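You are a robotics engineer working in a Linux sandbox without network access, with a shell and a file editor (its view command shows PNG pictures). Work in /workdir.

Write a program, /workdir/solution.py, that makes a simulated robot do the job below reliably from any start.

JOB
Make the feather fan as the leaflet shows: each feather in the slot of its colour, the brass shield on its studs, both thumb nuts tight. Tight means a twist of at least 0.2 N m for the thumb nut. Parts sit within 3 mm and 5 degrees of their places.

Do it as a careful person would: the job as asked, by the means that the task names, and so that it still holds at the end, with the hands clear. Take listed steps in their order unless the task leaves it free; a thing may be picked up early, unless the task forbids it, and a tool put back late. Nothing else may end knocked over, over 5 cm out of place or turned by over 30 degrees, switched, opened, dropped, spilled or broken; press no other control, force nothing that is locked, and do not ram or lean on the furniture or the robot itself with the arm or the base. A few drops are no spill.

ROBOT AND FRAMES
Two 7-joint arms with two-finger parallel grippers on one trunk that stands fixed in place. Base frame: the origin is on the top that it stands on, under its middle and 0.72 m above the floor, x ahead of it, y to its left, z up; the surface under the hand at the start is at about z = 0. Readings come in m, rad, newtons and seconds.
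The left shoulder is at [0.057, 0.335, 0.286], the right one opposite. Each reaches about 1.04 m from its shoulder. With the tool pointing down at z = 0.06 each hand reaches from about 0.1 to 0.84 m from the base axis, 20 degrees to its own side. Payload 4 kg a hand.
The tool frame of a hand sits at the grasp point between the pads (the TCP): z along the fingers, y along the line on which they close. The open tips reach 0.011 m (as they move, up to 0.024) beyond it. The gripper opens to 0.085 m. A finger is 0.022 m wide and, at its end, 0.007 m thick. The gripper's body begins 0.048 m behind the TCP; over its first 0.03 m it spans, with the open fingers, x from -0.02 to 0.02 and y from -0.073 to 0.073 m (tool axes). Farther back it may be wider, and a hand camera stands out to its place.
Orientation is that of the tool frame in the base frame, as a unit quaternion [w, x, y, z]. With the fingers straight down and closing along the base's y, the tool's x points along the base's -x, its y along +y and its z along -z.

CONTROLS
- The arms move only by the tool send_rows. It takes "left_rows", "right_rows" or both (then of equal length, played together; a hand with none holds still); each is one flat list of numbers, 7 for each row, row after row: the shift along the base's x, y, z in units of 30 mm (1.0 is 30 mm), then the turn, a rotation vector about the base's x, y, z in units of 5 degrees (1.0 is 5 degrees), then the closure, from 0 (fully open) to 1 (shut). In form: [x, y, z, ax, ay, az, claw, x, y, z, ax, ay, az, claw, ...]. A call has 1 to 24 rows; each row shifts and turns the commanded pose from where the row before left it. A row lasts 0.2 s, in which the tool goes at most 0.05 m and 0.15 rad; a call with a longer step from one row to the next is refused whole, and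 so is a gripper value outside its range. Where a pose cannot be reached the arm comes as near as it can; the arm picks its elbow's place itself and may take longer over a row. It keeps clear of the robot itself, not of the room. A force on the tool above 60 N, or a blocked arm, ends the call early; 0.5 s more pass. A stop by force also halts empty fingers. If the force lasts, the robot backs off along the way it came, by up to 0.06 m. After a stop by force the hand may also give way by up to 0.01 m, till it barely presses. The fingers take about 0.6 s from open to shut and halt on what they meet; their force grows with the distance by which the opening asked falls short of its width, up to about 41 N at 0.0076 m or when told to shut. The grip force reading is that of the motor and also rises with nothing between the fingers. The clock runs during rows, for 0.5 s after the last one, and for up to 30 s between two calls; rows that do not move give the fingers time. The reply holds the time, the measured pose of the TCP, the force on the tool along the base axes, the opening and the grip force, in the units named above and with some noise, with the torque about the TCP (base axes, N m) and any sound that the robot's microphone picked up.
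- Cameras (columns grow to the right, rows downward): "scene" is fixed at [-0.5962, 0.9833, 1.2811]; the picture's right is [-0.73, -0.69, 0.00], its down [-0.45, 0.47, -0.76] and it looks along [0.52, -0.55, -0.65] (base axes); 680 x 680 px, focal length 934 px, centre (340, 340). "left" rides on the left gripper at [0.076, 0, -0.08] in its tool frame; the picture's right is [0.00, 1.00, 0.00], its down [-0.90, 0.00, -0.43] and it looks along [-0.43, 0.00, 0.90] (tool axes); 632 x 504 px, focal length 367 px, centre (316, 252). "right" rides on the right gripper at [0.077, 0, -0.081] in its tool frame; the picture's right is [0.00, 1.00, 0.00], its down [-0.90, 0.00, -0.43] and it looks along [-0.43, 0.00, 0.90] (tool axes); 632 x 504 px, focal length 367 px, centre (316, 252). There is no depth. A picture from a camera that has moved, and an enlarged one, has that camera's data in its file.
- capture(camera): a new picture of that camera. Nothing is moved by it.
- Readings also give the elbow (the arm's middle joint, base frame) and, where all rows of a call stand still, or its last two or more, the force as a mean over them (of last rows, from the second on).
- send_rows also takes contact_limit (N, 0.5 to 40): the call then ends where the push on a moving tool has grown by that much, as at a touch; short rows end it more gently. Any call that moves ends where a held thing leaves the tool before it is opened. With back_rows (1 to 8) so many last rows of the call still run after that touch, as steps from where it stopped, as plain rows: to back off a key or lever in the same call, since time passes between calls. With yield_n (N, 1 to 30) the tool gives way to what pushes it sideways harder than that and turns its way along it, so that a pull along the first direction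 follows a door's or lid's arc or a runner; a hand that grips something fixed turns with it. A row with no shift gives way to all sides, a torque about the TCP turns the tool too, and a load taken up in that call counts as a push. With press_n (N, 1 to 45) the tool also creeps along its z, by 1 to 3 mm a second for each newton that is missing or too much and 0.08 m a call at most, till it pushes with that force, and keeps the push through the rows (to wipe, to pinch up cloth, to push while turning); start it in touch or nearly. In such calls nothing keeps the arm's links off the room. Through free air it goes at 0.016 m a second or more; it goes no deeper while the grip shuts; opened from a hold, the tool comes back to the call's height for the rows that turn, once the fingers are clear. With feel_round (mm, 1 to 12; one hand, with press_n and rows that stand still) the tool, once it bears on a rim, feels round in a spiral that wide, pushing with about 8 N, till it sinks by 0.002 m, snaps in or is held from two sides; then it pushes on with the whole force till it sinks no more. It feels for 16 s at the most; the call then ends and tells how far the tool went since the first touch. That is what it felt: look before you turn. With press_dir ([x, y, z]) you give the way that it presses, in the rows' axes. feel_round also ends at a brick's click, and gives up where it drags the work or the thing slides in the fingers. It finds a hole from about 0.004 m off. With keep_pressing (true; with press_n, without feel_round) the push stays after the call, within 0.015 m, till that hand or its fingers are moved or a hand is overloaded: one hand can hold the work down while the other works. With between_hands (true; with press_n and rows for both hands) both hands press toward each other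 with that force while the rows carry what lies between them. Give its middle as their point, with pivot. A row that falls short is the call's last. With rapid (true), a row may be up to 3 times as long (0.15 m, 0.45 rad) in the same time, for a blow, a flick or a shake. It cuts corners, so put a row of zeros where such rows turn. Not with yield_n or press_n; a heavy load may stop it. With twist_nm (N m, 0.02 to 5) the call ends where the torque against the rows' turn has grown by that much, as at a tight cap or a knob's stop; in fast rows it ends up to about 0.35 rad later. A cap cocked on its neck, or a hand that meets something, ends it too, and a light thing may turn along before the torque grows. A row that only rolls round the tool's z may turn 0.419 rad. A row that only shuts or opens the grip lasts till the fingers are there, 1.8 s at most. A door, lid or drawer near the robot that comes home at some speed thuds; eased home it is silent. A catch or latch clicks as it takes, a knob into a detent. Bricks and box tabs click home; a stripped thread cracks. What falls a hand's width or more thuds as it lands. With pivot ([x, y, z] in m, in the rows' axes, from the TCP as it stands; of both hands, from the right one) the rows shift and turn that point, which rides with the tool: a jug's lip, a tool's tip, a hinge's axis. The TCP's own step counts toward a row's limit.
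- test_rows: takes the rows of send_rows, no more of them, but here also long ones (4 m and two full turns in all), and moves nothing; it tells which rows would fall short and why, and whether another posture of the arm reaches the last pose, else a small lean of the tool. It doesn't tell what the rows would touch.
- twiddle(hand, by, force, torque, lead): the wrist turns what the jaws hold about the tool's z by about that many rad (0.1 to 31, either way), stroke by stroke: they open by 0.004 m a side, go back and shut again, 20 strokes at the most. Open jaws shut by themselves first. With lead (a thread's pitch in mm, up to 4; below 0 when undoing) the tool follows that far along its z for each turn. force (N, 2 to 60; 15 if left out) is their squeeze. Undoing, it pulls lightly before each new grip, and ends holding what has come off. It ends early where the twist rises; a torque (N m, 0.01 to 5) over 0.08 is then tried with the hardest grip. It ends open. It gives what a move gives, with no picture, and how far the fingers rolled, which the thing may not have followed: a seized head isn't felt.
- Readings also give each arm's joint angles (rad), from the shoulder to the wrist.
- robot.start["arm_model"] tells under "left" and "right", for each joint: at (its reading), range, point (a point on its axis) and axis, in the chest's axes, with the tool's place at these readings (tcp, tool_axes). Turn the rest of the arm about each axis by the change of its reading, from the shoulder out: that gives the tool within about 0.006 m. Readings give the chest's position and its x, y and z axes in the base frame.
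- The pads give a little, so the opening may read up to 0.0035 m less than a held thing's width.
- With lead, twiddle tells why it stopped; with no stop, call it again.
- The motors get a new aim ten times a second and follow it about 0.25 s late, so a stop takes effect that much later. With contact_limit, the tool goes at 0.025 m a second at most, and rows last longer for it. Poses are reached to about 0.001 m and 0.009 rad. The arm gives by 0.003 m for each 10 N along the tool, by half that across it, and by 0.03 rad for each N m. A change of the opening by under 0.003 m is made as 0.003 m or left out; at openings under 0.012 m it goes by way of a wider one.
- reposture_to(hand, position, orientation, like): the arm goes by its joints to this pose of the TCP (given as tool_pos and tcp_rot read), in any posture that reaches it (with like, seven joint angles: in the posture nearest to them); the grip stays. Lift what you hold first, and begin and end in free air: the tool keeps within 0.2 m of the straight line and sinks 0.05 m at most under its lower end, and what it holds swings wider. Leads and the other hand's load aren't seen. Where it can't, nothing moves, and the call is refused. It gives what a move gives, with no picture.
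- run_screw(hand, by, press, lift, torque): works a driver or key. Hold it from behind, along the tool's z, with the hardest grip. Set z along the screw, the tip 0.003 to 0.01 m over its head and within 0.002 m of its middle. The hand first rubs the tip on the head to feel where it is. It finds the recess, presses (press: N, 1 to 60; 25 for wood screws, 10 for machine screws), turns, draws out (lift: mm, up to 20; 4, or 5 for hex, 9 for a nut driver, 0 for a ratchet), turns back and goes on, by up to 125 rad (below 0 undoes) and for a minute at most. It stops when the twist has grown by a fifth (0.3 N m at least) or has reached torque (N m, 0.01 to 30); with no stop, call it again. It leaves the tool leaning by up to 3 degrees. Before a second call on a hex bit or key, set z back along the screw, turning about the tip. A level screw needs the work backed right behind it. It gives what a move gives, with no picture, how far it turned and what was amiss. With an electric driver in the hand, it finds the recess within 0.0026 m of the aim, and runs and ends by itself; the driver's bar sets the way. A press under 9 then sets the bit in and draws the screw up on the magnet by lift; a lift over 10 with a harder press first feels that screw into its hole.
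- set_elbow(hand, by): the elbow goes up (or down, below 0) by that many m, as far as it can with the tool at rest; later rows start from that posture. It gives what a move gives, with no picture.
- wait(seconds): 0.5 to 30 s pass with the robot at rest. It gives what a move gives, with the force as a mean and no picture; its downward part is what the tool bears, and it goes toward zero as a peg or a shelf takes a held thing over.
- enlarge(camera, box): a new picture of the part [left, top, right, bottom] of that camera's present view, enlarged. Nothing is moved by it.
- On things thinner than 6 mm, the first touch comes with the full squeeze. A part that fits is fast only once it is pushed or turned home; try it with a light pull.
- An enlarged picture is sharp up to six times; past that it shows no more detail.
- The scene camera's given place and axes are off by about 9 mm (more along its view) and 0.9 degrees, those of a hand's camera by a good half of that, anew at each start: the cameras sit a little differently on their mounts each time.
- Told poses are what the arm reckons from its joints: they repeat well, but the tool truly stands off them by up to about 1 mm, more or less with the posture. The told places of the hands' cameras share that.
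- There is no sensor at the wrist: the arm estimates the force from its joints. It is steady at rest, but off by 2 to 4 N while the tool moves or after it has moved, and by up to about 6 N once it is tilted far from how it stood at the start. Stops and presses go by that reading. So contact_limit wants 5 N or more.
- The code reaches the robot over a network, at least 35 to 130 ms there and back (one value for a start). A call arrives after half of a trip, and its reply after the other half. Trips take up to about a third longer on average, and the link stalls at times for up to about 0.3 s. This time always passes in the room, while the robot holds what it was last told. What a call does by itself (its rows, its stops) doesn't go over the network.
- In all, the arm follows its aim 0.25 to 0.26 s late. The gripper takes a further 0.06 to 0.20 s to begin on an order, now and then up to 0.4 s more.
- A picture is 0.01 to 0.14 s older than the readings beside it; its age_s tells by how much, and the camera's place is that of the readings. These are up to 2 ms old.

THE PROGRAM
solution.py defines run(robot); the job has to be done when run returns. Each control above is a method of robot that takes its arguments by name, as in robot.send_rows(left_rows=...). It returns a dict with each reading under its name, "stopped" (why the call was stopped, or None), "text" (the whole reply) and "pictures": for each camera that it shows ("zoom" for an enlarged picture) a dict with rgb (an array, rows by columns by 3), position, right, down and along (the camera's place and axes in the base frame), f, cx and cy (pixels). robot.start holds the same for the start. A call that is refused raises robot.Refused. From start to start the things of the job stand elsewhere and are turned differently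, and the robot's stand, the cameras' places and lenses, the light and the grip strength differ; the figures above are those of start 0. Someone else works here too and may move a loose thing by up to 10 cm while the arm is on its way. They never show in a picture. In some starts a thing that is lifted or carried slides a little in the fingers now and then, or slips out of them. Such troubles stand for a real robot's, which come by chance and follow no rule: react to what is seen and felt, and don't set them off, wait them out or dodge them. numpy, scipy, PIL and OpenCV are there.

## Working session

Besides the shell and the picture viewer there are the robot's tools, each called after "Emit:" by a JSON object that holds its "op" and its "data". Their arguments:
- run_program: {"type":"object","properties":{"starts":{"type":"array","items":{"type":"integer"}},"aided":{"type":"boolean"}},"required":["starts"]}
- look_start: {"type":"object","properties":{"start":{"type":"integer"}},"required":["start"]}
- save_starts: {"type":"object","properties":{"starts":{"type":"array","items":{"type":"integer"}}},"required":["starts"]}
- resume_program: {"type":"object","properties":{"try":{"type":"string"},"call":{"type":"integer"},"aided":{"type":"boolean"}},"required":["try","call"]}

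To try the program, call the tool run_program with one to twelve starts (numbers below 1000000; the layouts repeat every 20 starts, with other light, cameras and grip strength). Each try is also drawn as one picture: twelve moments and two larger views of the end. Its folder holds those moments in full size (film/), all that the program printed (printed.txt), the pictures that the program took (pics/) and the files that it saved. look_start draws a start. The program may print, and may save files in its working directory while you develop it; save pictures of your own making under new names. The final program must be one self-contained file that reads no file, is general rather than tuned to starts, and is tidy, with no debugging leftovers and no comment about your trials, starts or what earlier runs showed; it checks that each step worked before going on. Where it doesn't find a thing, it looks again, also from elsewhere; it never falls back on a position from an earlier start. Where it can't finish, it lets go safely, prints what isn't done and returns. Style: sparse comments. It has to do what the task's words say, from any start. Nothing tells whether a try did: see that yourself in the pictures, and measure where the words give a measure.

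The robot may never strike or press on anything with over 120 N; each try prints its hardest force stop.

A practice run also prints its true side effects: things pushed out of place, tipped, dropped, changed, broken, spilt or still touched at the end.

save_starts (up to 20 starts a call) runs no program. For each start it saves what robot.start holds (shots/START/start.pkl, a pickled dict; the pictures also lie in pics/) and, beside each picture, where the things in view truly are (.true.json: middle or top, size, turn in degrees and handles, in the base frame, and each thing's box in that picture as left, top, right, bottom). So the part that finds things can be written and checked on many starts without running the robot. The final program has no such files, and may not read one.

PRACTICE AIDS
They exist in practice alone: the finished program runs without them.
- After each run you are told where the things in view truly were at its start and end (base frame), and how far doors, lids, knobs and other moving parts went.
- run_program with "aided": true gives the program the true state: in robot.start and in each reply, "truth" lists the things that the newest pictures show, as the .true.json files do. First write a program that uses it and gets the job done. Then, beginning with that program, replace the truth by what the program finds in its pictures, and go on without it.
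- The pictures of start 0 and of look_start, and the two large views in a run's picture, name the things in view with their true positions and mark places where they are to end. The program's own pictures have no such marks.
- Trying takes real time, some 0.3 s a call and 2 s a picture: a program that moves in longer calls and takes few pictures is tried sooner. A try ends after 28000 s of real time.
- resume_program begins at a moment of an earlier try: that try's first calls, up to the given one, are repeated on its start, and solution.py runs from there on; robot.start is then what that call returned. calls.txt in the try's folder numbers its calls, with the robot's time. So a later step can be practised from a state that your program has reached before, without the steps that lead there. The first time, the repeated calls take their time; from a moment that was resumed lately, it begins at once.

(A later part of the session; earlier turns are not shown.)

```bash
cd /workdir/dev && cat w1.py v1.py
```

```text
# ---- the parts, in metres; a feather's frame lies where its tang enters a slot, z along the quill

BOARD, RACK, MARBLE = .009, .0315, .031
ARCH_AXIS, ARCH_RADIUS, TANG = .007, .074, .0205
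ROWS = ((.0492, {-40: 'red', -24: 'green', -8: 'brown', 8: 'brown', 24: 'green', 40: 'red'}),
        (.0192, {-32: 'yellow', -16: 'blue', 0: 'white', 16: 'blue', 32: 'yellow'}))
LENGTH = dict(red=.1545, green=.1545, brown=.1545, yellow=.1095, blue=.1095, white=.1095)
STUDS, STUD_TOP = np.array([[-.038, -.068, MARBLE], [-.038, .068, MARBLE]]), .047
SHIELD_SEAT, NUT_HEIGHT, NUT_SEAT, PITCH = shift(-.032, 0, MARBLE), .013, .0465, .001


def on_arch(x, angle, radius=ARCH_RADIUS):
    return shift(x, 0, ARCH_AXIS) @ turn(X, -angle) @ shift(z=radius)


def feather_shape(colour):
    length = LENGTH[colour]
    parts = [rod((0, 0, .008), (0, 0, .023), .006, 4), rod((0, 0, .003 - TANG), (0, 0, 0), .003, 4)]
    for z in np.arange(.03, length, .006):
        half = min(.017, .006 + .031 * (z - .028) / (length - .028), .008 + .6 * (length - z)) - .0015
        parts.append(rod((0, -half, z), (0, half, z), .0015, 5))
    return np.vstack(parts)


FEATHER = {colour: feather_shape(colour) for colour in LENGTH}
RACK_SHAPE = slab((-.012, .012), (-.032, .032), 0, .006)
FOOT_SHAPE = np.vstack([slab((-.065, .065), (-.12, .12), MARBLE, .008)]
                       + [placed(on_arch(0, a), rod((.014, 0, -.006), (.054, 0, -.006), .006, 6)) for a in range(-70, 71, 7)]
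                       + [rod(s, s + .013 * Z, .003, 4) for s in STUDS])
SHIELD_SHAPE = np.vstack([slab((-.02, .032), (-.082, .082), .003, .0045), rod((0, 0, .005), (0, 0, .012), .009, 2)]
                         + [placed(turn(X, a), rod((.0305, 0, .02), (.0305, 0, .045), .003, 5)) for a in range(-90, 91, 12)])
NUT_SHAPE = balls([[.0065 * np.cos(a), .0065 * np.sin(a), -.0065] for a in np.arange(6) * np.pi / 3], .0065)


def feather_grasp(heading, tilt, reach=.011):
    """The tool in a feather's frame: the pads hold the collar and pass under the vane."""
    return shift(z=.025) @ pointing(heading, tilt) @ shift(.011, 0, reach - .025)


def shield_grasp(heading, tilt):
    return shift(z=.009) @ pointing(heading, tilt) @ shift(z=-.0235)


def nut_grasp(heading, depth):
    return shift(z=-depth) @ pointing(heading, 8) @ shift(z=-.023)


GRASP_OPENING, RELEASE_OPENING, BRASS_OPENING = .02, .0155, .04
PADS = shift(-.008, 0, .019)
GRASPS = [(heading, tilt) for headings, tilts in (((-15, 15, 165, 195), (30, 25, 35, 22)),
                                                  ((-105, -75, 75, 105), (35, 30, 42)),
                                                  ((-45, 45, 135, 225), (35, 40, 45)))
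          for tilt in tilts for heading in headings]


def feather_path(seat, grasp):
    """Tool poses: standing off, over the slot, in the slot, and drawn back from the collar."""
    return [seat @ shift(z=.035) @ grasp @ shift(z=-.055), seat @ shift(z=TANG + .005) @ grasp, seat @ grasp,
            seat @ grasp @ shift(z=-.028)]


class Socket:
    """A slot of the arch (with its colour and angle) or a hole in a rack."""

    def __init__(self, pose, colour=None, angle=0, holds=None):
        self.pose, self.colour, self.angle, self.holds = pose, colour, angle, holds

    def feather_pose(self):
        sag = 3.4 * np.sign(self.angle)
        return self.pose @ shift(z=-.01) @ turn(X, -sag) @ shift(z=.01)


# ---- seeing

BINS = 121
# hue, its tolerance, and the least saturation
PAINTS = dict(red=(3, 11, .4), brown=(26, 6, .5), brass=(42, 8, .35), yellow=(51, 9, .35), green=(128, 22, .3),
              blue=(220, 20, .3), wood=(33, 8, .2))


def likeness(rgb, paint):
    hsv = cv2.cvtColor(np.float32(rgb).reshape(1, -1, 3), cv2.COLOR_RGB2HSV).reshape(rgb.shape)
    hue, saturation, value = np.moveaxis(hsv, -1, 0)
    if paint == 'dark':
        return np.clip(1.6 - 7 * value, 0, 1)
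    if paint == 'shade':
        return 1 - value
    if paint in ('white', 'grey'):
        return np.clip(1.8 - 6 * saturation, 0, 1) * np.clip(6 * value - .6, 0, 1)
    middle, tolerance, least = PAINTS[paint]
    off = ((hue - middle + 180) % 360 - 180) / tolerance
    like = np.exp(-off ** 4) * np.clip(.5 + 4 * (saturation - least), 0, 1)
    if paint == 'brass':
        glare = np.clip(6 * value - 3.4, 0, 1) * np.clip(3 * value - 2.3 + 8 * (rgb[..., 1] - rgb[..., 2]), 0, 1)
        return np.maximum(like, glare)
    return like


def colour_cast(rgb):
    pixels = rgb[::4, ::4].reshape(-1, 3).astype(float)
    tint = np.log(pixels[(pixels.min(1) > 30) & (pixels.max(1) < 250)])
    tint -= tint.mean(1, keepdims=True)
    grey = np.zeros(3)
    for reach in (.3, .2, .12, .08, .06, .06):
        grey = np.median(tint[norm(tint - grey, axis=1) < reach], 0)
    return np.exp(grey)


class Solid:
    """A convex piece of a part, or a flat mark on it that is seen from the side it faces."""

    def __init__(self, points, paint=None, facing=None):
        self.points, self.paint, self.facing = np.reshape(points, (-1, 3)), paint, facing
        self.planes = None if facing is not None else np.unique(ConvexHull(self.points).equations.round(7), axis=0)

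    def hides(self, eye, points):
        height = self.planes[:, :3] @ eye + self.planes[:, 3] + .0002
        slope = (points - eye) @ self.planes[:, :3].T
        cross = -height / np.where(np.abs(slope) < 1e-12, 1e-12, slope)
        return np.where(slope < 0, cross, 0).max(1) < np.where(slope >= 0, cross, 1).min(1)


def lathe(*profile):
    return np.array([[r * np.cos(a), r * np.sin(a), z] for r, z in profile for a in np.arange(24) * np.pi / 12])


def ring(radius, z=0., n=8):
    return lathe((radius, z))[::24 // n]


def box(xs, ys, zs):
    return np.array(list(product(xs, ys, zs)))


def mark(T, points, paint):
    return Solid(apply(T, points), paint, T[:3, 2])


def facets(points, paint):
    """A convex solid as its flat faces, so that the creases between them count as edges."""
    return [Solid(points[np.abs(points @ plane[:3] + plane[3]) < 1e-6], paint, plane[:3]) for plane in Solid(points).planes]


class Picture:
    def __init__(self, data, hand, mount, cast):
        self.hand = hand
        self.rgb = cv2.GaussianBlur(np.float32(data['rgb'] / cast / 255), None, .7)
        self.told = frame(Rot.from_matrix(np.c_[data['right'], data['down'], data['along']]).as_matrix(), data['position'])
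        self.pose, self.f, self.centre = self.told @ mount, data['f'], np.array([data['cx'], data['cy']]) - .5
        self.clear = np.pad(np.ones(np.array(self.rgb.shape[:2]) - 6, np.uint8), 3)
        self.maps = {}

    def hide(self, solids, pose):
        for solid in solids:
            points = apply(pose, solid.points)
            if apply(inv(self.pose), points)[:, 2].min() > .005:
                cv2.fillConvexPoly(self.clear, cv2.convexHull(np.int32(self.project(points).round())), 0)
        self.maps = {}
        return self

    def map(self, paint):
        if paint not in self.maps:
            like = likeness(self.rgb, paint)
            if paint == 'white':
                value = self.rgb.mean(2)
                around = cv2.medianBlur(np.uint8(200 * value), 2 * int(self.f / 9) + 1) / 200
                like = like * np.clip(4 * (value / (around + .02) - 1), 0, 1)
            self.maps[paint] = cv2.GaussianBlur(np.float32(like), None, 1.2) * self.clear
        return self.maps[paint]

    def pixels(self, points):
        u, v = np.moveaxis(self.project(points) + .5, -1, 0)
        return np.clip(v, 0, self.clear.shape[0] - 1).astype(int), np.clip(u, 0, self.clear.shape[1] - 1).astype(int)

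    def project(self, points):
        local = (points - self.pose[:3, 3]) @ self.pose[:3, :3]
        return self.f * local[..., :2] / np.maximum(local[..., 2:], 1e-3) + self.centre

    def outline(self, solids, pose):
        """Points on the visible edges of the solids, their outward normals in the picture, and their solids."""
        eye, found = apply(inv(pose), self.pose[:3, 3]), []
        for index, solid in enumerate(solids):
            if solid.facing is None or unit(eye - solid.points.mean(0)) @ solid.facing > .15:
                pixels = self.project(apply(pose, solid.points))
                hull = cv2.convexHull(np.float32(pixels), returnPoints=False)[:, 0]
                hull = np.r_[hull, hull[0]]
                sides = np.diff(pixels[hull], axis=0)
                way = np.r_[0, np.cumsum(norm(sides, axis=1))]
                n = int(np.clip(way[-1] / 7, 10, 80))
                stops = (np.arange(n) + .5) / n * way[-1]
                points = np.stack([np.interp(stops, way, axis) for axis in solid.points[hull].T], 1)
                normals = unit(sides[np.searchsorted(way, stops) - 1]) @ [[0, -1], [1, 0]]
                found.append(np.c_[points, normals, np.full(n, index)])
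        found = np.vstack(found + [np.zeros((0, 6))])
        points = apply(pose, found[:, :3])
        seen = self.clear[self.pixels(points)] > 0
        for index, solid in enumerate(solids):
            if solid.facing is None:
                seen &= ~solid.hides(eye, found[:, :3]) | (found[:, 5] == index)
        return points[seen], found[seen, 3:5], found[seen, 5].astype(int)

    def edges(self, points, normals, reach, paints):
        """How much like the edge of a thing of that paint each place across the outline looks."""
        across = normals[:, None] * (reach[:, None] * np.linspace(-1, 1, BINS))[..., None]
        line = np.float32(self.project(points)[:, None] + across)
        along = np.float32(normals[:, None, ::-1] * [-1, 1])
        rgb = sum(cv2.remap(self.rgb, line + k * along, None, cv2.INTER_LINEAR, borderMode=cv2.BORDER_REPLICATE)
                  for k in (-3, -1.5, 0, 1.5, 3)) / 5
        smooth = gaussian_filter1d(rgb, 3, axis=1, mode='nearest')
        step = 8 * norm(gaussian_filter1d(rgb, 3, axis=1, order=1, mode='nearest'), axis=2) / (smooth.mean(2) + .15)
        step /= step.max(1, keepdims=True) + .06
        inside = smooth[:, np.maximum(np.arange(BINS) - 9, 0)]
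        for paint in set(paints) - {None}:
            step[paints == paint] *= .3 + .7 * likeness(inside[paints == paint], paint)
        return step


def align(pictures, solids, pose, spread, pivot=None, trust=.3):
    """Fits a part's outline to the pictures. spread tells how far it may be off, along and about the axes of
    the pivot, in mm and degrees. Gives its pose and how well its outline was seen, from 0 to 1."""
    pivot = pose if pivot is None else pivot
    spread = np.array(spread) * np.repeat([.001, np.pi / 180], 3)
    moved = lambda change: pivot @ nudge(change * spread) @ inv(pivot) @ pose
    paints, random = np.array([solid.paint for solid in solids]), np.random.default_rng(0)
    mean, scatter = np.zeros(6), np.eye(6)
    for _ in range(4):
        here, tables, slopes = moved(mean), [], []
        for picture in pictures:
            points, normals, owner = picture.outline(solids, here)
            if len(points):
                steps = [picture.project(apply(moved(mean + d) @ inv(here), points)) for d in .01 * np.eye(6)]
                slope = ((np.array(steps) - picture.project(points)) * normals).sum(2).T * 100
                reach = np.maximum(3 * np.sqrt(((slope @ scatter) * slope).sum(1)), 9)
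                tables.append(picture.edges(points, normals, reach, paints[owner]))
                slopes.append(slope / reach[:, None] * (BINS // 2))
        if not tables:
            return pose, 0.
        table, slope, origin = np.pad(np.vstack(tables), ((0, 0), (1, 1))), np.vstack(slopes), mean
        rows = np.arange(len(table))
        read = lambda change: table[rows, np.clip((change - origin) @ slope.T + BINS / 2 + 1, 0, BINS + 1).astype(int)]
        wide = scatter
        for n in (3000, 600, 400, 300, 300):
            trials = np.vstack([mean, random.multivariate_normal(mean, scatter, n)])
            score = trust * read(trials).sum(1) - (trials ** 2).sum(1) / 2
            best = trials[np.argsort(-score)[:30]]
            mean, scatter = best[:15].mean(0), 1.5 * np.cov(best.T) + .02 * scatter
        scatter = 2 * scatter + .06 * wide
    return moved(mean), read(mean).sum() / (len(rows) + 8)


def best_of(fits):
    return max(fits, key=lambda fit: fit[1], default=(None, 0))


def share(pictures, points, paint):
    """How much of the paint the pictures show at each set of points."""
    pixels = [picture.pixels(points) for picture in pictures]
    shown = sum(picture.map(paint)[at].mean(-1) for picture, at in zip(pictures, pixels))
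    return shown / np.maximum(sum(picture.clear[at].mean(-1) for picture, at in zip(pictures, pixels)), min(len(pictures), 1.5))


def rate(pictures, probes, poses):
    """probes: (points, paint, weight) with the paint that a part shows there, or for a weight below 0 does not."""
    scores = []
    for T in np.array_split(np.float32(poses), len(poses) // 20000 + 1):
        scores.append(sum(weight * share(pictures, points @ T[:, :3, :3].transpose(0, 2, 1) + T[:, None, :3, 3], paint)
                          for points, paint, weight in probes))
    return np.hstack(scores)


def spots(pictures, paint, size, area, heights, n, pitch):
    """The n points of a grid over the area (two corners) that show a patch of the paint, no larger than size."""
    grid = np.stack(np.meshgrid(*[np.arange(a, b, pitch) for a, b in zip(*area)], heights), -1).reshape(-1, 1, 3)
    score = share(pictures, np.float32(grid), paint)
    grid, score = grid[score > .2], score[score > .2]
    return grid[np.argsort(share(pictures, np.float32(grid + ring(size)), paint) - score)[:n], 0]


def spread_out(places, turns, anchor):
    """Poses that have each of the turns and bring the anchor to each of the places."""
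    poses = np.tile(np.array(turns), (len(places), 1, 1, 1))
    poses[..., :3, 3] = places[:, None] - poses[..., :3, :3] @ anchor
    return poses.reshape(-1, 4, 4)


def search(pictures, probes, poses, spread, n):
    """The n best places for a part, with their scores, starting from many poses."""
    random, found = np.random.default_rng(0), []
    spread, middle = np.array(spread) * np.repeat([.001, np.pi / 180], 3), probes[0][0].mean(0)
    ends = np.c_[probes[0][0][[0, -1]], np.ones(2)].T
    apart = lambda a, b: norm((a - b)[..., :3, :] @ ends, axis=-2).max(-1) > .015
    poses = poses[np.argsort(-rate(pictures, probes, poses))] if len(poses) else poses
    while len(poses) and len(found) < 2 * n + 4:
        best, poses = poses[0], poses[apart(poses, poses[0])]
        for scale in .8 ** np.arange(8):
            change = random.normal(0, scale * spread, (200, 6)) * (np.arange(200) > 0)[:, None]
            trials = np.tile(np.eye(4), (200, 1, 1))
            trials[:, :3, :3] = Rot.from_rotvec(change[:, 3:]).as_matrix()
            trials[:, :3, 3] = change[:, :3] + middle - trials[:, :3, :3] @ middle
            scores = rate(pictures, probes, best @ trials)
            best = best @ trials[scores.argmax()]
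        found.append((scores.max(), best))
    found.sort(key=lambda entry: -entry[0])
    return [(score, T) for i, (score, T) in enumerate(found) if all(apart(T, better) for _, better in found[:i])][:n]
```

```bash
cd /workdir/dev && cat v2.py j0.py
```

```text
# ---- how the parts look

def fingers(opening):
    return [Solid(box(*b)) for b in hand_boxes(opening)[:10] + [-.0007, .0007]]


def vane_edge(colour, margin=0.):
    t, half = np.array([(0, 2.5), (.25, 10), (.4, 14), (.55, 16.2), (.67, 16.6), (.8, 15), (.9, 12), (.97, 8), (1, 3)]).T
    return np.array([[0, side * (h / 1000 + margin), z] for side in (-1, 1)
                     for h, z in zip(half, .028 + t * (LENGTH[colour] - .028))])


COLLAR_AXIS = np.linspace((0, 0, .007), (0, 0, .022), 3)


def feather_probes(colour):
    edge, outside, collar = vane_edge(colour), vane_edge(colour, .006), COLLAR_AXIS
    return [(np.vstack([collar[:1], edge[[1, 10, 2, 11, 3, 12, 4, 13, 6, 15]] * [1, .55, 1]]), colour, .6), (collar, colour, .4),
            (np.r_[outside[1:8:2], outside[10:17:2], [[0, 0, LENGTH[colour] + .007]]], colour, -.5),
            (np.r_[ring(.012, .012, 4), ring(.012, .03, 4)][1::2], colour, -.3), (-collar[:2], 'white', .2)]


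DOTS = [mark(on_arch(x - .007, angle, .0752), lathe((.0032, 0)), colour) for x, row in ROWS for angle, colour in row.items()]
DOT_CENTRES = np.array([dot.points.mean(0) for dot in DOTS])
MOUTH = box((-.0032, .0032), (-.0042, .0042), [0])
ARCH_MARKS = DOTS + [mark(on_arch(x, angle), MOUTH, 'dark') for x, row in ROWS for angle in row]
FOOT_PROBES = [(np.array([m.points.mean(0) for m in ARCH_MARKS if m.paint == paint]), paint, weight)
               for paint, weight in dict(green=.2, blue=.2, yellow=.2, red=.2, dark=.2).items()]
FOOT_PROBES += [(points + [.014, 0, 0], paint, -weight) for points, paint, weight in FOOT_PROBES]
HOLE_MARKS = 2 * [mark(np.eye(4), .94 * MOUTH, None)] + [mark(np.eye(4), box((-.0128, .0128), (-.06, .06), [0]), 'wood')]
RIM = np.vstack([np.linspace(MOUTH[a], MOUTH[b], 4, endpoint=False) for a, b in ((0, 1), (1, 3), (3, 2), (2, 0))])
HOLE_PROBES = [(np.vstack([.4 * RIM, .75 * RIM]), 'shade', 1), (np.vstack([1.2 * RIM, 1.45 * RIM]), 'shade', -1)]

STUD_LOOK = [Solid(lathe((.003, 0), (.003, .015), (.0023, .016)) + stud, 'brass') for stud in STUDS]

TANG_FACES = facets(np.vstack([box((-.00253, .00253), (-.00353, .00353), (.0039 - TANG, .003)),
                               box((-.0011, .0011), (-.0019, .0019), [-TANG])]), 'grey')
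COLLAR = {c: Solid(lathe((.004, .0025), (.006, .00465), (.006, .0255), (.0028, .03)), c) for c in LENGTH}
VANE = {c: Solid(np.vstack([vane_edge(c) + side * .0004 * X for side in (-1, 1)]), c) for c in LENGTH}


def feather_look(colour):
    return TANG_FACES + [COLLAR[colour], COLLAR[colour], VANE[colour]]


SHIELD_LOOK = [Solid(box((-.0197, .032), (-.082, .082), (0, .0025)), 'brass'),
               Solid([[x, .0463 * np.cos(a), .0026 + .0463 * np.sin(a)] for x in (.029, .032)
                      for a in np.linspace(0, np.pi, 17)], 'brass'),
               Solid(lathe((.009, .009), (.009, .019), (.0063, .022)), 'brass')]
SHIELD_LOOK += [mark(shift(-.006, y, .0025), lathe((.0037, 0)), None) for y in STUDS[:, 1]]
SHIELD_PROBES = [(box((-.015, .005, .024), (-.077, -.04, .04, .077), [.0025]), 'brass', 1),
                 (box([-.026], (-.07, -.03, .03, .07), [0]), 'brass', -.3), (box([.039], (-.07, .07), [0]), 'brass', -.2),
                 (box((-.01, .02), (-.089, .089), [0]), 'brass', -.3), (box([-.006], STUDS[:, 1], [.002]), 'brass', -.2)]
NUT_LOOK = [Solid(lathe((.0123, 0), (.0128, -.001), (.0128, -.008), (.0123, -.009)), 'brass'),
            mark(np.eye(4), lathe((.0123, 0)), 'brass'), mark(np.eye(4), lathe((.0033, 0)), 'dark')]
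NUT_PROBES = [(ring(.008), 'brass', .7), (np.zeros((1, 3)), 'dark', .3), (ring(.021, -.004), 'brass', -.6)]
YAWS = [turn(Z, a) for a in range(0, 360, 4)]


def find_foot(pictures, area):
    blue = FOOT_PROBES[1][0][0]
    poses = spread_out(spots(pictures, 'blue', .008, area, [blue[2]], 600, .002), YAWS, blue)
    return search(pictures, FOOT_PROBES, poses, (1.5, 1.5, 1.5, 0, 0, 2), 1)


def find_hole(pictures, pose):
    poses = np.array([pose @ shift(x, y) for x, y in product(np.linspace(-.006, .006, 13), repeat=2)])
    return search(pictures, HOLE_PROBES, poses, (.5, .5, 0, 0, 0, 0), 1)[0][1]


def find_standing(pictures, area, colour):
    probes = [(np.linspace((0, 0, .008), (0, 0, .024), 3), colour, .7), (ring(.0095), 'wood', .3), (ring(.012, .02), colour, -.4)]
    poses = spread_out(spots(pictures, colour, .012, area, [RACK + .018], 3000, .002), [np.eye(4)], .018 * Z)
    return search(pictures, probes, poses, (1, 1, 0, 0, 0, 0), 4)


def find_feather(pictures, area, colour):
    turns = [yaw @ turn(Y, lean) @ turn(Z, roll) for yaw in YAWS[::2]
             for lean, roll in ((55, 0), (75, 0), (90, 0), (110, 0), (75, 90), (95, 90))]
    places = spots(pictures, colour, .025, area, BOARD + np.array([.003, .025, .05, .08]), 600, .005)
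    poses = spread_out(places, turns, .65 * LENGTH[colour] * Z)
    return search(pictures, feather_probes(colour), poses[poses[:, 2, 3] > 0], (3, 3, 4, 3, 4, 10), 6)


def find_shield(pictures, area):
    places = spots(pictures, 'brass', .04, area, BOARD + np.array([.0025, .0105, .025]), 2000, .006)
    return search(pictures, SHIELD_PROBES, spread_out(places, YAWS, np.array([0, .04, .0025])), (3, 3, 2, 2, 2, 2), 2)


def find_nuts(pictures, area):
    places = spots(pictures, 'brass', .022, area, NUT_HEIGHT + np.array([0, BOARD, MARBLE]), 6000, .0025)
    return search(pictures, NUT_PROBES, spread_out(places, [np.eye(4)], .008 * X), (1, 1, 1, 0, 0, 0), 4)


Brass = namedtuple('Brass', 'name number shape look find width rest')
SHIELD = Brass('shield', 1, SHIELD_SHAPE, SHIELD_LOOK, find_shield, .018, shift(z=.001))
NUT = Brass('thumb nut', 2, NUT_SHAPE, NUT_LOOK, find_nuts, .0254, shift(z=NUT_HEIGHT + .001))


def viewpoint(target, heading, tilt, distance):
    return shift(*target) @ pointing(heading, tilt) @ frame(CAMERA[:3, :3]) @ shift(z=-distance) @ inv(CAMERA)


def around(point, reach):
    return point[:2] - reach, point[:2] + reach


class Cameras:
    """The hands' cameras; mount is how far each truly sits off its told place."""

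    def __init__(self, rig):
        self.rig, self.mount, self.cast = rig, dict.fromkeys(HANDS, np.eye(4)), {}

    def take(self, hand, at, size, masks=10):
        robot, tool = self.rig.robot, self.rig.pose(hand)
        lens = robot.start['pictures'][hand]
        whole, local = np.array(lens['rgb'].shape[1::-1]), apply(inv(tool @ CAMERA @ self.mount[hand]), at)
        half = whole / 2 * max(lens['f'] * size / abs(local[2]) / whole[0], 1 / 6)
        if half[0] < .45 * whole[0]:
            middle = np.clip(lens['f'] * local[:2] / local[2] + [lens['cx'], lens['cy']], half, whole - half)
            reply = robot.enlarge(camera=hand, box=np.r_[middle - half, middle + half].astype(int).tolist())
        else:
            reply = robot.capture(camera=hand)
        data, = reply['pictures'].values()
        if hand not in self.cast:
            self.cast[hand] = colour_cast(data['rgb'])
        return Picture(data, hand, self.mount[hand], self.cast[hand]).hide(fingers(self.rig.opening(hand))[:masks], tool)

    def calibrate(self, hand, sightings, foot):
        """Fits the camera's mount and the foot's place to pictures of the coloured dots from several sides."""
        moved = lambda v: foot @ nudge([*v[6:8], 0, 0, 0, v[8]])

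        def errors(v):
            for picture, _ in sightings:
                picture.pose = picture.told @ nudge(v)
            off = [(picture.project(apply(moved(v), DOT_CENTRES)) - dots) / picture.f for picture, dots in sightings]
            return np.r_[250 * np.ravel(off), 30 * v[:3], 20 * v[3:6]]

        best = least_squares(errors, np.zeros(9), x_scale=.01)
        if len(sightings) < 3 or best.fun.std() > .5:
            raise Mishap(f'the {hand} camera has no good views of the foot')
        self.mount[hand] = nudge(best.x)
        return moved(best.x)


# ---- the order of the moves

class Planner:
    """Finds which feather goes where next, with which hand and grasp. The feathers keep the way they face;
    one that no hand can carry straight to its slot rests in an empty rack hole and is taken anew."""

    def __init__(self, rig, fixed, parked):
        self.rig, self.parked, self.large = rig, parked, fixed[fixed[:, 3] > .02]
        self.fixed = np.vstack([fixed] + [rig.body(h, parked[h])[:6] for h in HANDS])
        self.gap, self.reach = cache(self.gap), cache(self.reach)

    def gap(self, socket, grasp, opening, other, colour):
        off, over, home, back = feather_path(socket.pose, feather_grasp(*grasp))
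        if other is None:
            world = self.fixed
        elif other is socket:
            vane = placed(socket.pose, FEATHER[colour][FEATHER[colour][:, 2] > .04])
            return hand_gap(home, .0116, vane, BOARD)[0] + .001
        elif norm(other.pose[:3, 3] - socket.pose[:3, 3]) > .25:
            return 1
        else:
            world = placed(other.feather_pose(), FEATHER[colour])
        return min(hand_gap([home, back, off], opening, world, BOARD).min(),
                   hand_gap([over, (over + home) / 2], .012, world, BOARD).min())

    def reach(self, socket, grasp, hand):
        world = np.vstack([self.large, self.rig.body(OTHER[hand], self.parked[OTHER[hand]])])
        return self.rig.postures(hand, feather_path(socket.pose, feather_grasp(*grasp)), world)[1].max(initial=0)

    def best_grasp(self, source, target, filled):
        others = [(None, None)] + [(s, c) for s, c in filled.items() if s is not source]
        best = np.inf, None
        for rank, grasp in enumerate(GRASPS):
            if rank * .01 > best[0]:
                break
            gap = self.gap(source, grasp, 0, source, filled[source])
            for socket, opening in ((source, GRASP_OPENING), (target, RELEASE_OPENING)):
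                for other, colour in others:
                    if gap > -.002:
                        gap = min(gap, self.gap(socket, grasp, opening, other, colour))
            for hand in HANDS:
                grade = min(1, (gap + .002) / .004)
                for socket in (source, target):
                    if grade > 0:
                        grade = min(grade, self.reach(socket, grasp, hand))
                if grade > 0:
                    best = min(best, (rank * .01 + 8 * (1 - grade) ** 2, (hand, grasp)))
        return best

    def plan(self, holes, row, slots):
        order = count()
        heap, seen = [(0, 0, 0, {s: s.holds for s in holes + slots if s.holds}, [], ())], set()
        while heap:
            guess, _, cost, filled, moves, legs = heappop(heap)
            if len(legs) > 1:
                source, target = legs[:2]
                extra, way = self.best_grasp(source, target, filled)
                if way:
                    filled = {target if s is source else s: colour for s, colour in filled.items()}
                    heappush(heap, (guess + extra, -next(order), cost + extra, filled, moves + [legs[:2] + way], legs[1:]))
            elif frozenset(filled.items()) not in seen:
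                seen.add(frozenset(filled.items()))
                empty = [s for s in row if s not in filled]
                if not empty:
                    return moves
                for source, slot in product(holes, empty):
                    if filled.get(source) == slot.colour:
                        for legs in [(source, slot)] + [(source, rest, slot) for rest in holes if rest not in filled]:
                            paid = cost + len(legs) - 1
                            heappush(heap, (paid + 1.1 * len(empty), -next(order), paid, filled, moves, legs))
        raise Mishap('no way to bring the remaining feathers to their slots')
```

```bash
cd /workdir/dev && cat -n j1.py | sed -n 1,300p
```

```text
     1	
     2	
     3	# ---- the job
     4	
     5	WORKPLACE = np.array([[.1, -.55], [.55, .55]])
     6	OVERVIEWS = [(np.array([.33, y, 0]), .15) for y in (-.27, .27)]
     7	PARKING = {hand: shift(.34, .52 * SIDE[hand], .34) @ pointing(-90 * SIDE[hand], 25) for hand in HANDS}
     8	TRIAL_OFFSETS = .001 * np.array([(0, 0), (1.8, 0), (-1.8, 0), (3.6, 0), (-3.6, 0), (0, 2), (0, -2)])
     9	
    10	
    11	def level(T, height):
    12	    return shift(*T[:2, 3], height) @ turn(Z, np.degrees(np.arctan2(T[1, 0], T[0, 0])))
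    13	
    14	
    15	class Job:
    16	    def __init__(self, robot):
    17	        self.rig = Rig(robot)
    18	        self.cameras = Cameras(self.rig)
    19	        self.rows = [[Socket(on_arch(x, angle), colour, angle) for angle, colour in row.items()] for x, row in ROWS]
    20	        self.slots, self.holes = sum(self.rows, []), []
    21	        self.foot, self.surveyed = np.eye(4), False
    22	        self.loose, self.fitted = {SHIELD.name: [], NUT.name: []}, []
    23	        self.hand = self.bound_for = self.stud = self.last_place = None
    24	        self.parked = {}
    25	        for hand in HANDS:
    26	            q, grade = self.rig.postures(hand, [PARKING[hand]], self.fixed())
    27	            elbow = self.rig.arms[hand].forward(q)[1][:, 3, 2]
    28	            self.parked[hand] = q[np.argmax(3 * grade + 2 * elbow - .1 * np.abs(q[:, [0, 2]]).sum(1))]
    29	
    30	    # -- room to move
    31	
    32	    def far(self):
    33	        return max(s.pose[0, 3] for s in self.holes + self.slots) + .15 if self.surveyed else WORKPLACE[1, 0]
    34	
    35	    def fixed(self):
    36	        """All but the feathers. A ramp stands for whatever lies beyond the parts, a slab for what is not yet seen."""
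    37	        far = self.far()
    38	        ramp = [rod((far + .17 * t, -.6, .265 * t), (far + .17 * t, .6, .265 * t), .025, 36) for t in np.linspace(0, 1, 10)]
    39	        if not self.surveyed:
    40	            return np.vstack([MAST, slab((.2, far), WORKPLACE[:, 1], .19, .04)] + ramp)
    41	        parts = [(self.foot, FOOT_SHAPE)] + [(hole.pose, RACK_SHAPE) for hole in self.holes]
    42	        parts += [(T, kind.shape) for kind in (SHIELD, NUT) for T in self.loose[kind.name]]
    43	        parts += [(T, kind.shape) for kind, T in self.fitted]
    44	        return np.vstack([MAST] + ramp + [placed(T, shape) for T, shape in parts])
    45	
    46	    def standing(self):
    47	        return [s for s in self.holes + self.slots if s.holds]
    48	
    49	    def world(self):
    50	        return np.vstack([self.fixed()] + [placed(s.feather_pose(), FEATHER[s.holds]) for s in self.standing()])
    51	
    52	    def grade(self, hand, path, opening, world, floor=BOARD):
    53	        """1 if the hand can follow the path with room to spare, 0 if not at all."""
    54	        bodies = {h: self.rig.body(h, self.parked[h]) for h in HANDS}
    55	        near = np.vstack([world] + [body[:6] for body in bodies.values()])
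    56	        room = (hand_gap(path, opening, near, floor).min() + .002) / .004
    57	        if room <= 0:
    58	            return 0
    59	        large = np.vstack([world[world[:, 3] > .02], bodies[OTHER[hand]]])
    60	        return min(room, self.rig.postures(hand, path, large)[1].max(initial=0))
    61	
    62	    def park(self, hand):
    63	        if norm(self.rig.pose(hand) - PARKING[hand]) > .05:
    64	            self.rig.travel(hand, [PARKING[hand]], self.world())
    65	
    66	    def go(self, hand, path, opening=None, then=None):
    67	        self.park(OTHER[hand])
    68	        self.hand = hand
    69	        if opening:
    70	            self.rig.open(hand, opening)
    71	        self.rig.travel(hand, path, self.world(), then)
    72	
    73	    # -- looking
    74	
    75	    def look(self, hand, at, size):
    76	        picture = self.cameras.take(hand, at, size)
    77	        for socket in self.standing():
    78	            picture.hide([COLLAR[socket.holds], VANE[socket.holds]], socket.feather_pose())
    79	        return picture
    80	
    81	    def views(self, hand, places, size):
    82	        for target, *view in places:
    83	            try:
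    84	                self.go(hand, [viewpoint(target, *view)])
    85	            except Mishap:
    86	                continue
    87	            yield self.look(hand, target, size)
    88	
    89	    def look_over(self, centre, reach):
    90	        """Pictures of the table round a point, from above and aslant."""
    91	        places = [(centre + side * reach * Y, 0, -22, .36) for side in (-1, 1)]
    92	        places += [(centre, heading, 0, .38) for heading in (0, -60, 60, -120, 120)]
    93	        return list(islice(self.views(HANDS[int(centre[1] < 0)], places, 1), 3))
    94	
    95	    def searches(self):
    96	        """Pictures from ever other places, beginning where the last part was handled."""
    97	        first = [] if self.last_place is None else [(np.r_[np.clip(self.last_place[:2], *WORKPLACE), 0], .08)]
    98	        for centre, reach in first + OVERVIEWS:
    99	            pictures = self.look_over(centre, reach)
   100	            if pictures:
   101	                yield pictures, np.minimum(around(centre, .2 + reach), (self.far(), np.inf))
   102	
   103	    def sight_dots(self, picture, area):
   104	        fits = [align([picture], DOTS, T, (1.5, 1.5, 4, 1, 1, 1), T @ shift(*DOT_CENTRES.mean(0)))
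   105	                for score, T in find_foot([picture], area) if score > .4]
   106	        return fits[0] if fits else (None, 0)
   107	
   108	    def move_foot(self, pose):
   109	        for slot in self.slots:
   110	            slot.pose = pose @ inv(self.foot) @ slot.pose
   111	        self.foot = pose
   112	
   113	    def follow_foot(self):
   114	        centre = self.foot[:3, 3]
   115	        for picture in islice(self.views(HANDS[int(centre[1] > 0)], [(centre, h, 0, .38) for h in (0, -45, 45)], .45), 1):
   116	            pose, seen = self.sight_dots(picture, around(centre, .2))
   117	            if seen > .35 and norm(apply(pose, DOT_CENTRES) - apply(self.foot, DOT_CENTRES), axis=1).max() > .005:
   118	                self.move_foot(level(pose, 0))
   119	
   120	    def survey(self):
   121	        self.holes, self.loose = [], {SHIELD.name: [], NUT.name: []}
   122	        pictures = [picture for centre, reach in OVERVIEWS for picture in self.look_over(centre, reach)]
   123	        foot, seen = best_of(self.sight_dots(picture, WORKPLACE) for picture in pictures)
   124	        if seen < .3:
   125	            raise Mishap('the foot is not in sight')
   126	        self.move_foot(level(foot, 0))
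   127	        for hand in HANDS:
   128	            top, sightings = apply(self.foot, DOT_CENTRES.mean(0)), []
   129	            places = [(top, *view, .27) for view in ((0, -22), (0, 12), (-50, 0), (50, 0), (-90, 0), (90, 0))]
   130	            for picture in self.views(hand, places, .22):
   131	                pose, seen = self.sight_dots(picture, around(top, .08))
   132	                if seen > .3:
   133	                    sightings.append((picture, picture.project(apply(pose, DOT_CENTRES))))
   134	                if len(sightings) == 4:
   135	                    break
   136	            self.move_foot(self.cameras.calibrate(hand, sightings, self.foot))
   137	        for picture in pictures:
   138	            picture.pose = picture.told @ self.cameras.mount[picture.hand]
   139	        for colour, n in Counter(slot.colour for slot in self.slots).items():
   140	            found = [T for score, T in find_standing(pictures, WORKPLACE, colour)[:n] if score > .65]
   141	            self.holes += [Socket(T, holds=colour) for T in found]
   142	            for picture, T in product(pictures, found):
   143	                picture.hide([VANE[colour]], T)
   144	        if len(self.holes) < len(self.slots) / 2:
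   145	            raise Mishap('the racks are not in sight')
   146	        places = np.array([hole.pose[:3, 3] for hole in self.holes])
   147	        steps = places[np.argsort(norm(places[:, None] - places, axis=2))[:, 1]] - places
   148	        across = np.median(steps * np.sign(steps @ self.foot[:3, 1])[:, None], 0)
   149	        for hole in self.holes:
   150	            hole.pose = hole.pose @ turn(Z, np.degrees(np.arctan2(-across[0], across[1])))
   151	        for kind in (SHIELD, NUT):
   152	            self.seek(kind, pictures, WORKPLACE)
   153	        self.surveyed = True
   154	
   155	    def refit(self, picture, look, spread):
   156	        """Corrects where the hand's load sits between the fingers."""
   157	        load, tool = self.rig.load[picture.hand], self.rig.pose(picture.hand)
   158	        load.pose = inv(tool) @ align([picture], look, tool @ load.pose, spread, tool @ PADS)[0]
   159	
   160	    def held(self, hand):
   161	        return self.rig.pose(hand) @ self.rig.load[hand].pose
   162	
   163	    # -- feathers
   164	
   165	    def fill(self, row):
   166	        while missing := Counter(slot.colour for slot in self.slots) - Counter(s.holds for s in self.standing()):
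   167	            self.recover(next(iter(missing)))
   168	        for source, target, hand, grasp in Planner(self.rig, self.fixed(), self.parked).plan(self.holes, row, self.slots):
   169	            self.transfer(source, target, hand, feather_grasp(*grasp))
   170	
   171	    def transfer(self, source, target, hand, grasp):
   172	        colour, (off, over, home, back) = source.holds, feather_path(source.pose, grasp)
   173	        self.go(hand, [off, back, home, over], GRASP_OPENING, feather_path(target.pose, grasp))
   174	        source.holds, self.bound_for = None, target
   175	        pose = self.sight_collar(hand, colour, source.pose, (1, 1, 4) if source.colour else (3, 3, .5))
   176	        if not source.colour:
   177	            source.pose = level(pose, RACK)
   178	        self.draw(hand, colour, pose, grasp)
   179	        self.deliver(hand, colour, target, grasp)
   180	
   181	    def sight_collar(self, hand, colour, pose, spread):
   182	        picture = self.look(hand, apply(pose, .015 * Z), .09)
   183	        pose, seen = align([picture], [COLLAR[colour]], pose, (*spread, 0, 0, 0))
   184	        if seen < .1 or seen + share([picture], apply(pose, COLLAR_AXIS), colour) / 2 < .3:
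   185	            raise Mishap(f'the {colour} feather is not where it should be')
   186	        return pose
   187	
   188	    def seize_feather(self, hand, colour, pose):
   189	        x, y, _ = pose[:3, :3].T @ self.rig.pose(hand)[:3, 2]
   190	        rest = shift(-.06, 0, .004) @ turn(Y, 75) @ shift(z=TANG) @ turn(Z, -np.degrees(np.arctan2(y, x)))
   191	        self.rig.seize(hand, pose, FEATHER[colour], .0117, rest)
   192	
   193	    def draw(self, hand, colour, pose, grasp):
   194	        rig, (off, _, home, back) = self.rig, feather_path(pose, grasp)
   195	        rig.open(hand, GRASP_OPENING)
   196	        rig.glide(hand, back, home, step=.01)
   197	        self.seize_feather(hand, colour, pose)
   198	        try:
   199	            rig.glide(hand, pose @ shift(z=.035) @ grasp, step=.008)
   200	        except Mishap:
   201	            rig.load[hand] = None
   202	            rig.glide(hand, home, step=.003, contact_limit=6)
   203	            raise
   204	        rig.glide(hand, off, step=.012)
   205	
   206	    def deliver(self, hand, colour, socket, grasp):
   207	        rig = self.rig
   208	        self.go(hand, feather_path(socket.pose, grasp))
   209	        for _ in range(3):
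   210	            try:
   211	                seat = self.insert(hand, colour, socket)
   212	            except Mishap:
   213	                rig.glide(hand, shift(*.05 * socket.pose[:3, 2]) @ rig.pose(hand), step=.008)
   214	                raise
   215	            rig.open(hand, RELEASE_OPENING)
   216	            rig.glide(hand, rig.pose(hand) @ shift(z=-.028), feather_path(seat, grasp)[0], step=.008)
   217	            pose = self.sight_collar(hand, colour, Socket(seat, angle=socket.angle).feather_pose(), (.7, .7, 4))
   218	            if (inv(seat) @ pose)[2, 3] < .002:
   219	                socket.holds = colour
   220	                return
   221	            self.draw(hand, colour, pose, grasp)
   222	        raise Mishap(f'the {colour} feather does not stay down')
   223	
   224	    def insert(self, hand, colour, socket):
   225	        rig, load, seat = self.rig, self.rig.load[hand], socket.pose
   226	        height = lambda: (inv(seat) @ self.held(hand))[2, 3]
   227	        gripped, first_miss = self.sight_tang(hand, colour, load.pose), 0
   228	        x, y, _ = seat[:3, :3].T @ rig.pose(hand)[:3, 2]
   229	        ahead = unit(np.array([x, y, 0]))
   230	        for far, aside in TRIAL_OFFSETS:
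   231	            offset = far * np.sign(first_miss) * ahead + aside * np.cross(Z, ahead)
   232	            tool = lambda u: seat @ shift(*offset + u * Z) @ inv(load.pose)
   233	            rig.glide(hand, tool(TANG + .006), step=.012)
   234	            self.sight_tang(hand, colour, gripped)
   235	            seat = self.sight_socket(hand, colour, socket)
   236	            rig.glide(hand, tool(TANG + .003))
   237	            if rig.glide(hand, tool(TANG - .007), step=.0012, contact_limit=10):
   238	                rig.glide(hand, tool(-.003), step=.003, contact_limit=9)
   239	                if height() > .002:
   240	                    self.rock(hand, seat)
   241	                    rig.glide(hand, shift(*-(height() + .003) * seat[:3, 2]) @ rig.pose(hand), step=.003, contact_limit=15)
   242	                if height() < .002:
   243	                    return seat
   244	            # A tip that touches early lies farther along the camera's line of sight than it seemed.
   245	            first_miss = first_miss or TANG - .001 - height()
   246	            rig.glide(hand, shift(*(TANG + .005 - height()) * seat[:3, 2]) @ rig.pose(hand), step=.008)
   247	        raise Mishap(f'the {colour} feather does not go in')
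   248	
   249	    def rock(self, hand, seat):
   250	        """Frees a jammed tang by leaning to and fro about the slot's mouth under a light push."""
   251	        tool, mouth = self.rig.pose(hand), shift(*seat[:3, 3])
   252	        leans = [mouth @ turn(tool[:3, 1], angle) @ inv(mouth) @ tool for angle in (3.5, -3.5, 2, 0)]
   253	        self.rig.glide(hand, *leans, step=.0007, press_n=9, press_dir=(-seat[:3, 2]).tolist())
   254	
   255	    def sight_tang(self, hand, colour, gripped):
   256	        """Finds how the feather sits between the fingers; it may have slid and turned since it sat as gripped."""
   257	        tool, look = self.rig.pose(hand), TANG_FACES + 2 * [COLLAR[colour]]
   258	        picture = self.cameras.take(hand, apply(self.held(hand), -.003 * Z), .075, masks=2)
   259	        fit = lambda pose, spread=(1.2, 1, 1.2, 1.5, 2.5, 1.5): align([picture], look, pose, spread, tool @ PADS)
   260	        slips = [fit(tool @ PADS @ turn(Y, lean) @ inv(PADS) @ gripped @ shift(z=-slide), (2, 1, 2, 2, 4, 2))
   261	                 for lean, slide in product((-7, 0, 7, 14), (.002, .007))]
   262	        (steady, seen), (slipped, better) = fit(tool @ gripped), fit(best_of(slips)[0])
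   263	        self.rig.load[hand].pose = inv(tool) @ (slipped if better > seen + .07 else steady)
   264	        return self.rig.load[hand].pose
   265	
   266	    def sight_socket(self, hand, colour, socket):
   267	        picture = self.look(hand, socket.pose[:3, 3], .11)
   268	        picture.hide(TANG_FACES + [COLLAR[colour], VANE[colour]], self.held(hand))
   269	        if socket.colour:
   270	            foot, seen = align([picture], ARCH_MARKS, self.foot, (1.3, 1.3, .6, 0, 0, 0))
   271	            seat = foot @ inv(self.foot) @ socket.pose
   272	        else:
   273	            seat, seen = align([picture], HOLE_MARKS, find_hole([picture], socket.pose), (.6, .6, .5, 0, 0, 0))
   274	        if seen < .15:
   275	            raise Mishap('the slot is not where it was')
   276	        return seat
   277	
   278	    def recover(self, colour):
   279	        """Finds a feather that is in none of the known places, and gets it into a hole or its slot."""
   280	        for pictures, area in self.searches():
   281	            fit = lambda T: align(pictures, feather_look(colour), T, (3, 3, 3, 3, 3, 12), T @ shift(z=.03))
   282	            empty = [s for s in self.holes + self.slots if not s.holds and s.colour in (None, colour)]
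   283	            for score, T in find_standing(pictures, area, colour):
   284	                if score > .6 and all(norm(T[:3, 3] - hole.pose[:3, 3]) > .03 for hole in self.holes):
   285	                    empty.append(Socket(frame(self.holes[0].pose[:3, :3], T[:3, 3])))
   286	            for socket in empty:
   287	                if rate(pictures, feather_probes(colour), [socket.feather_pose()])[0] > .35:
   288	                    pose, seen = fit(socket.feather_pose())
   289	                    if seen > .2 and norm(apply(inv(socket.pose) @ pose, .015 * Z)[:2]) < .005:
   290	                        return self.adopt(socket, colour)
   291	            lying = [fit(T) for score, T in find_feather(pictures, area, colour) if score > .5 and T[0, 3] < self.far() - .02]
   292	            for pose, _ in sorted(lying, key=lambda found: -found[1])[:3]:
   293	                pose, seen = self.examine(colour, pose)
   294	                if seen > .3:
   295	                    return self.pick_up(colour, pose)
   296	        raise Mishap(f'a {colour} feather is not to be found')
   297	
   298	    def adopt(self, socket, colour):
   299	        socket.holds = colour
   300	        if socket.colour:
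```

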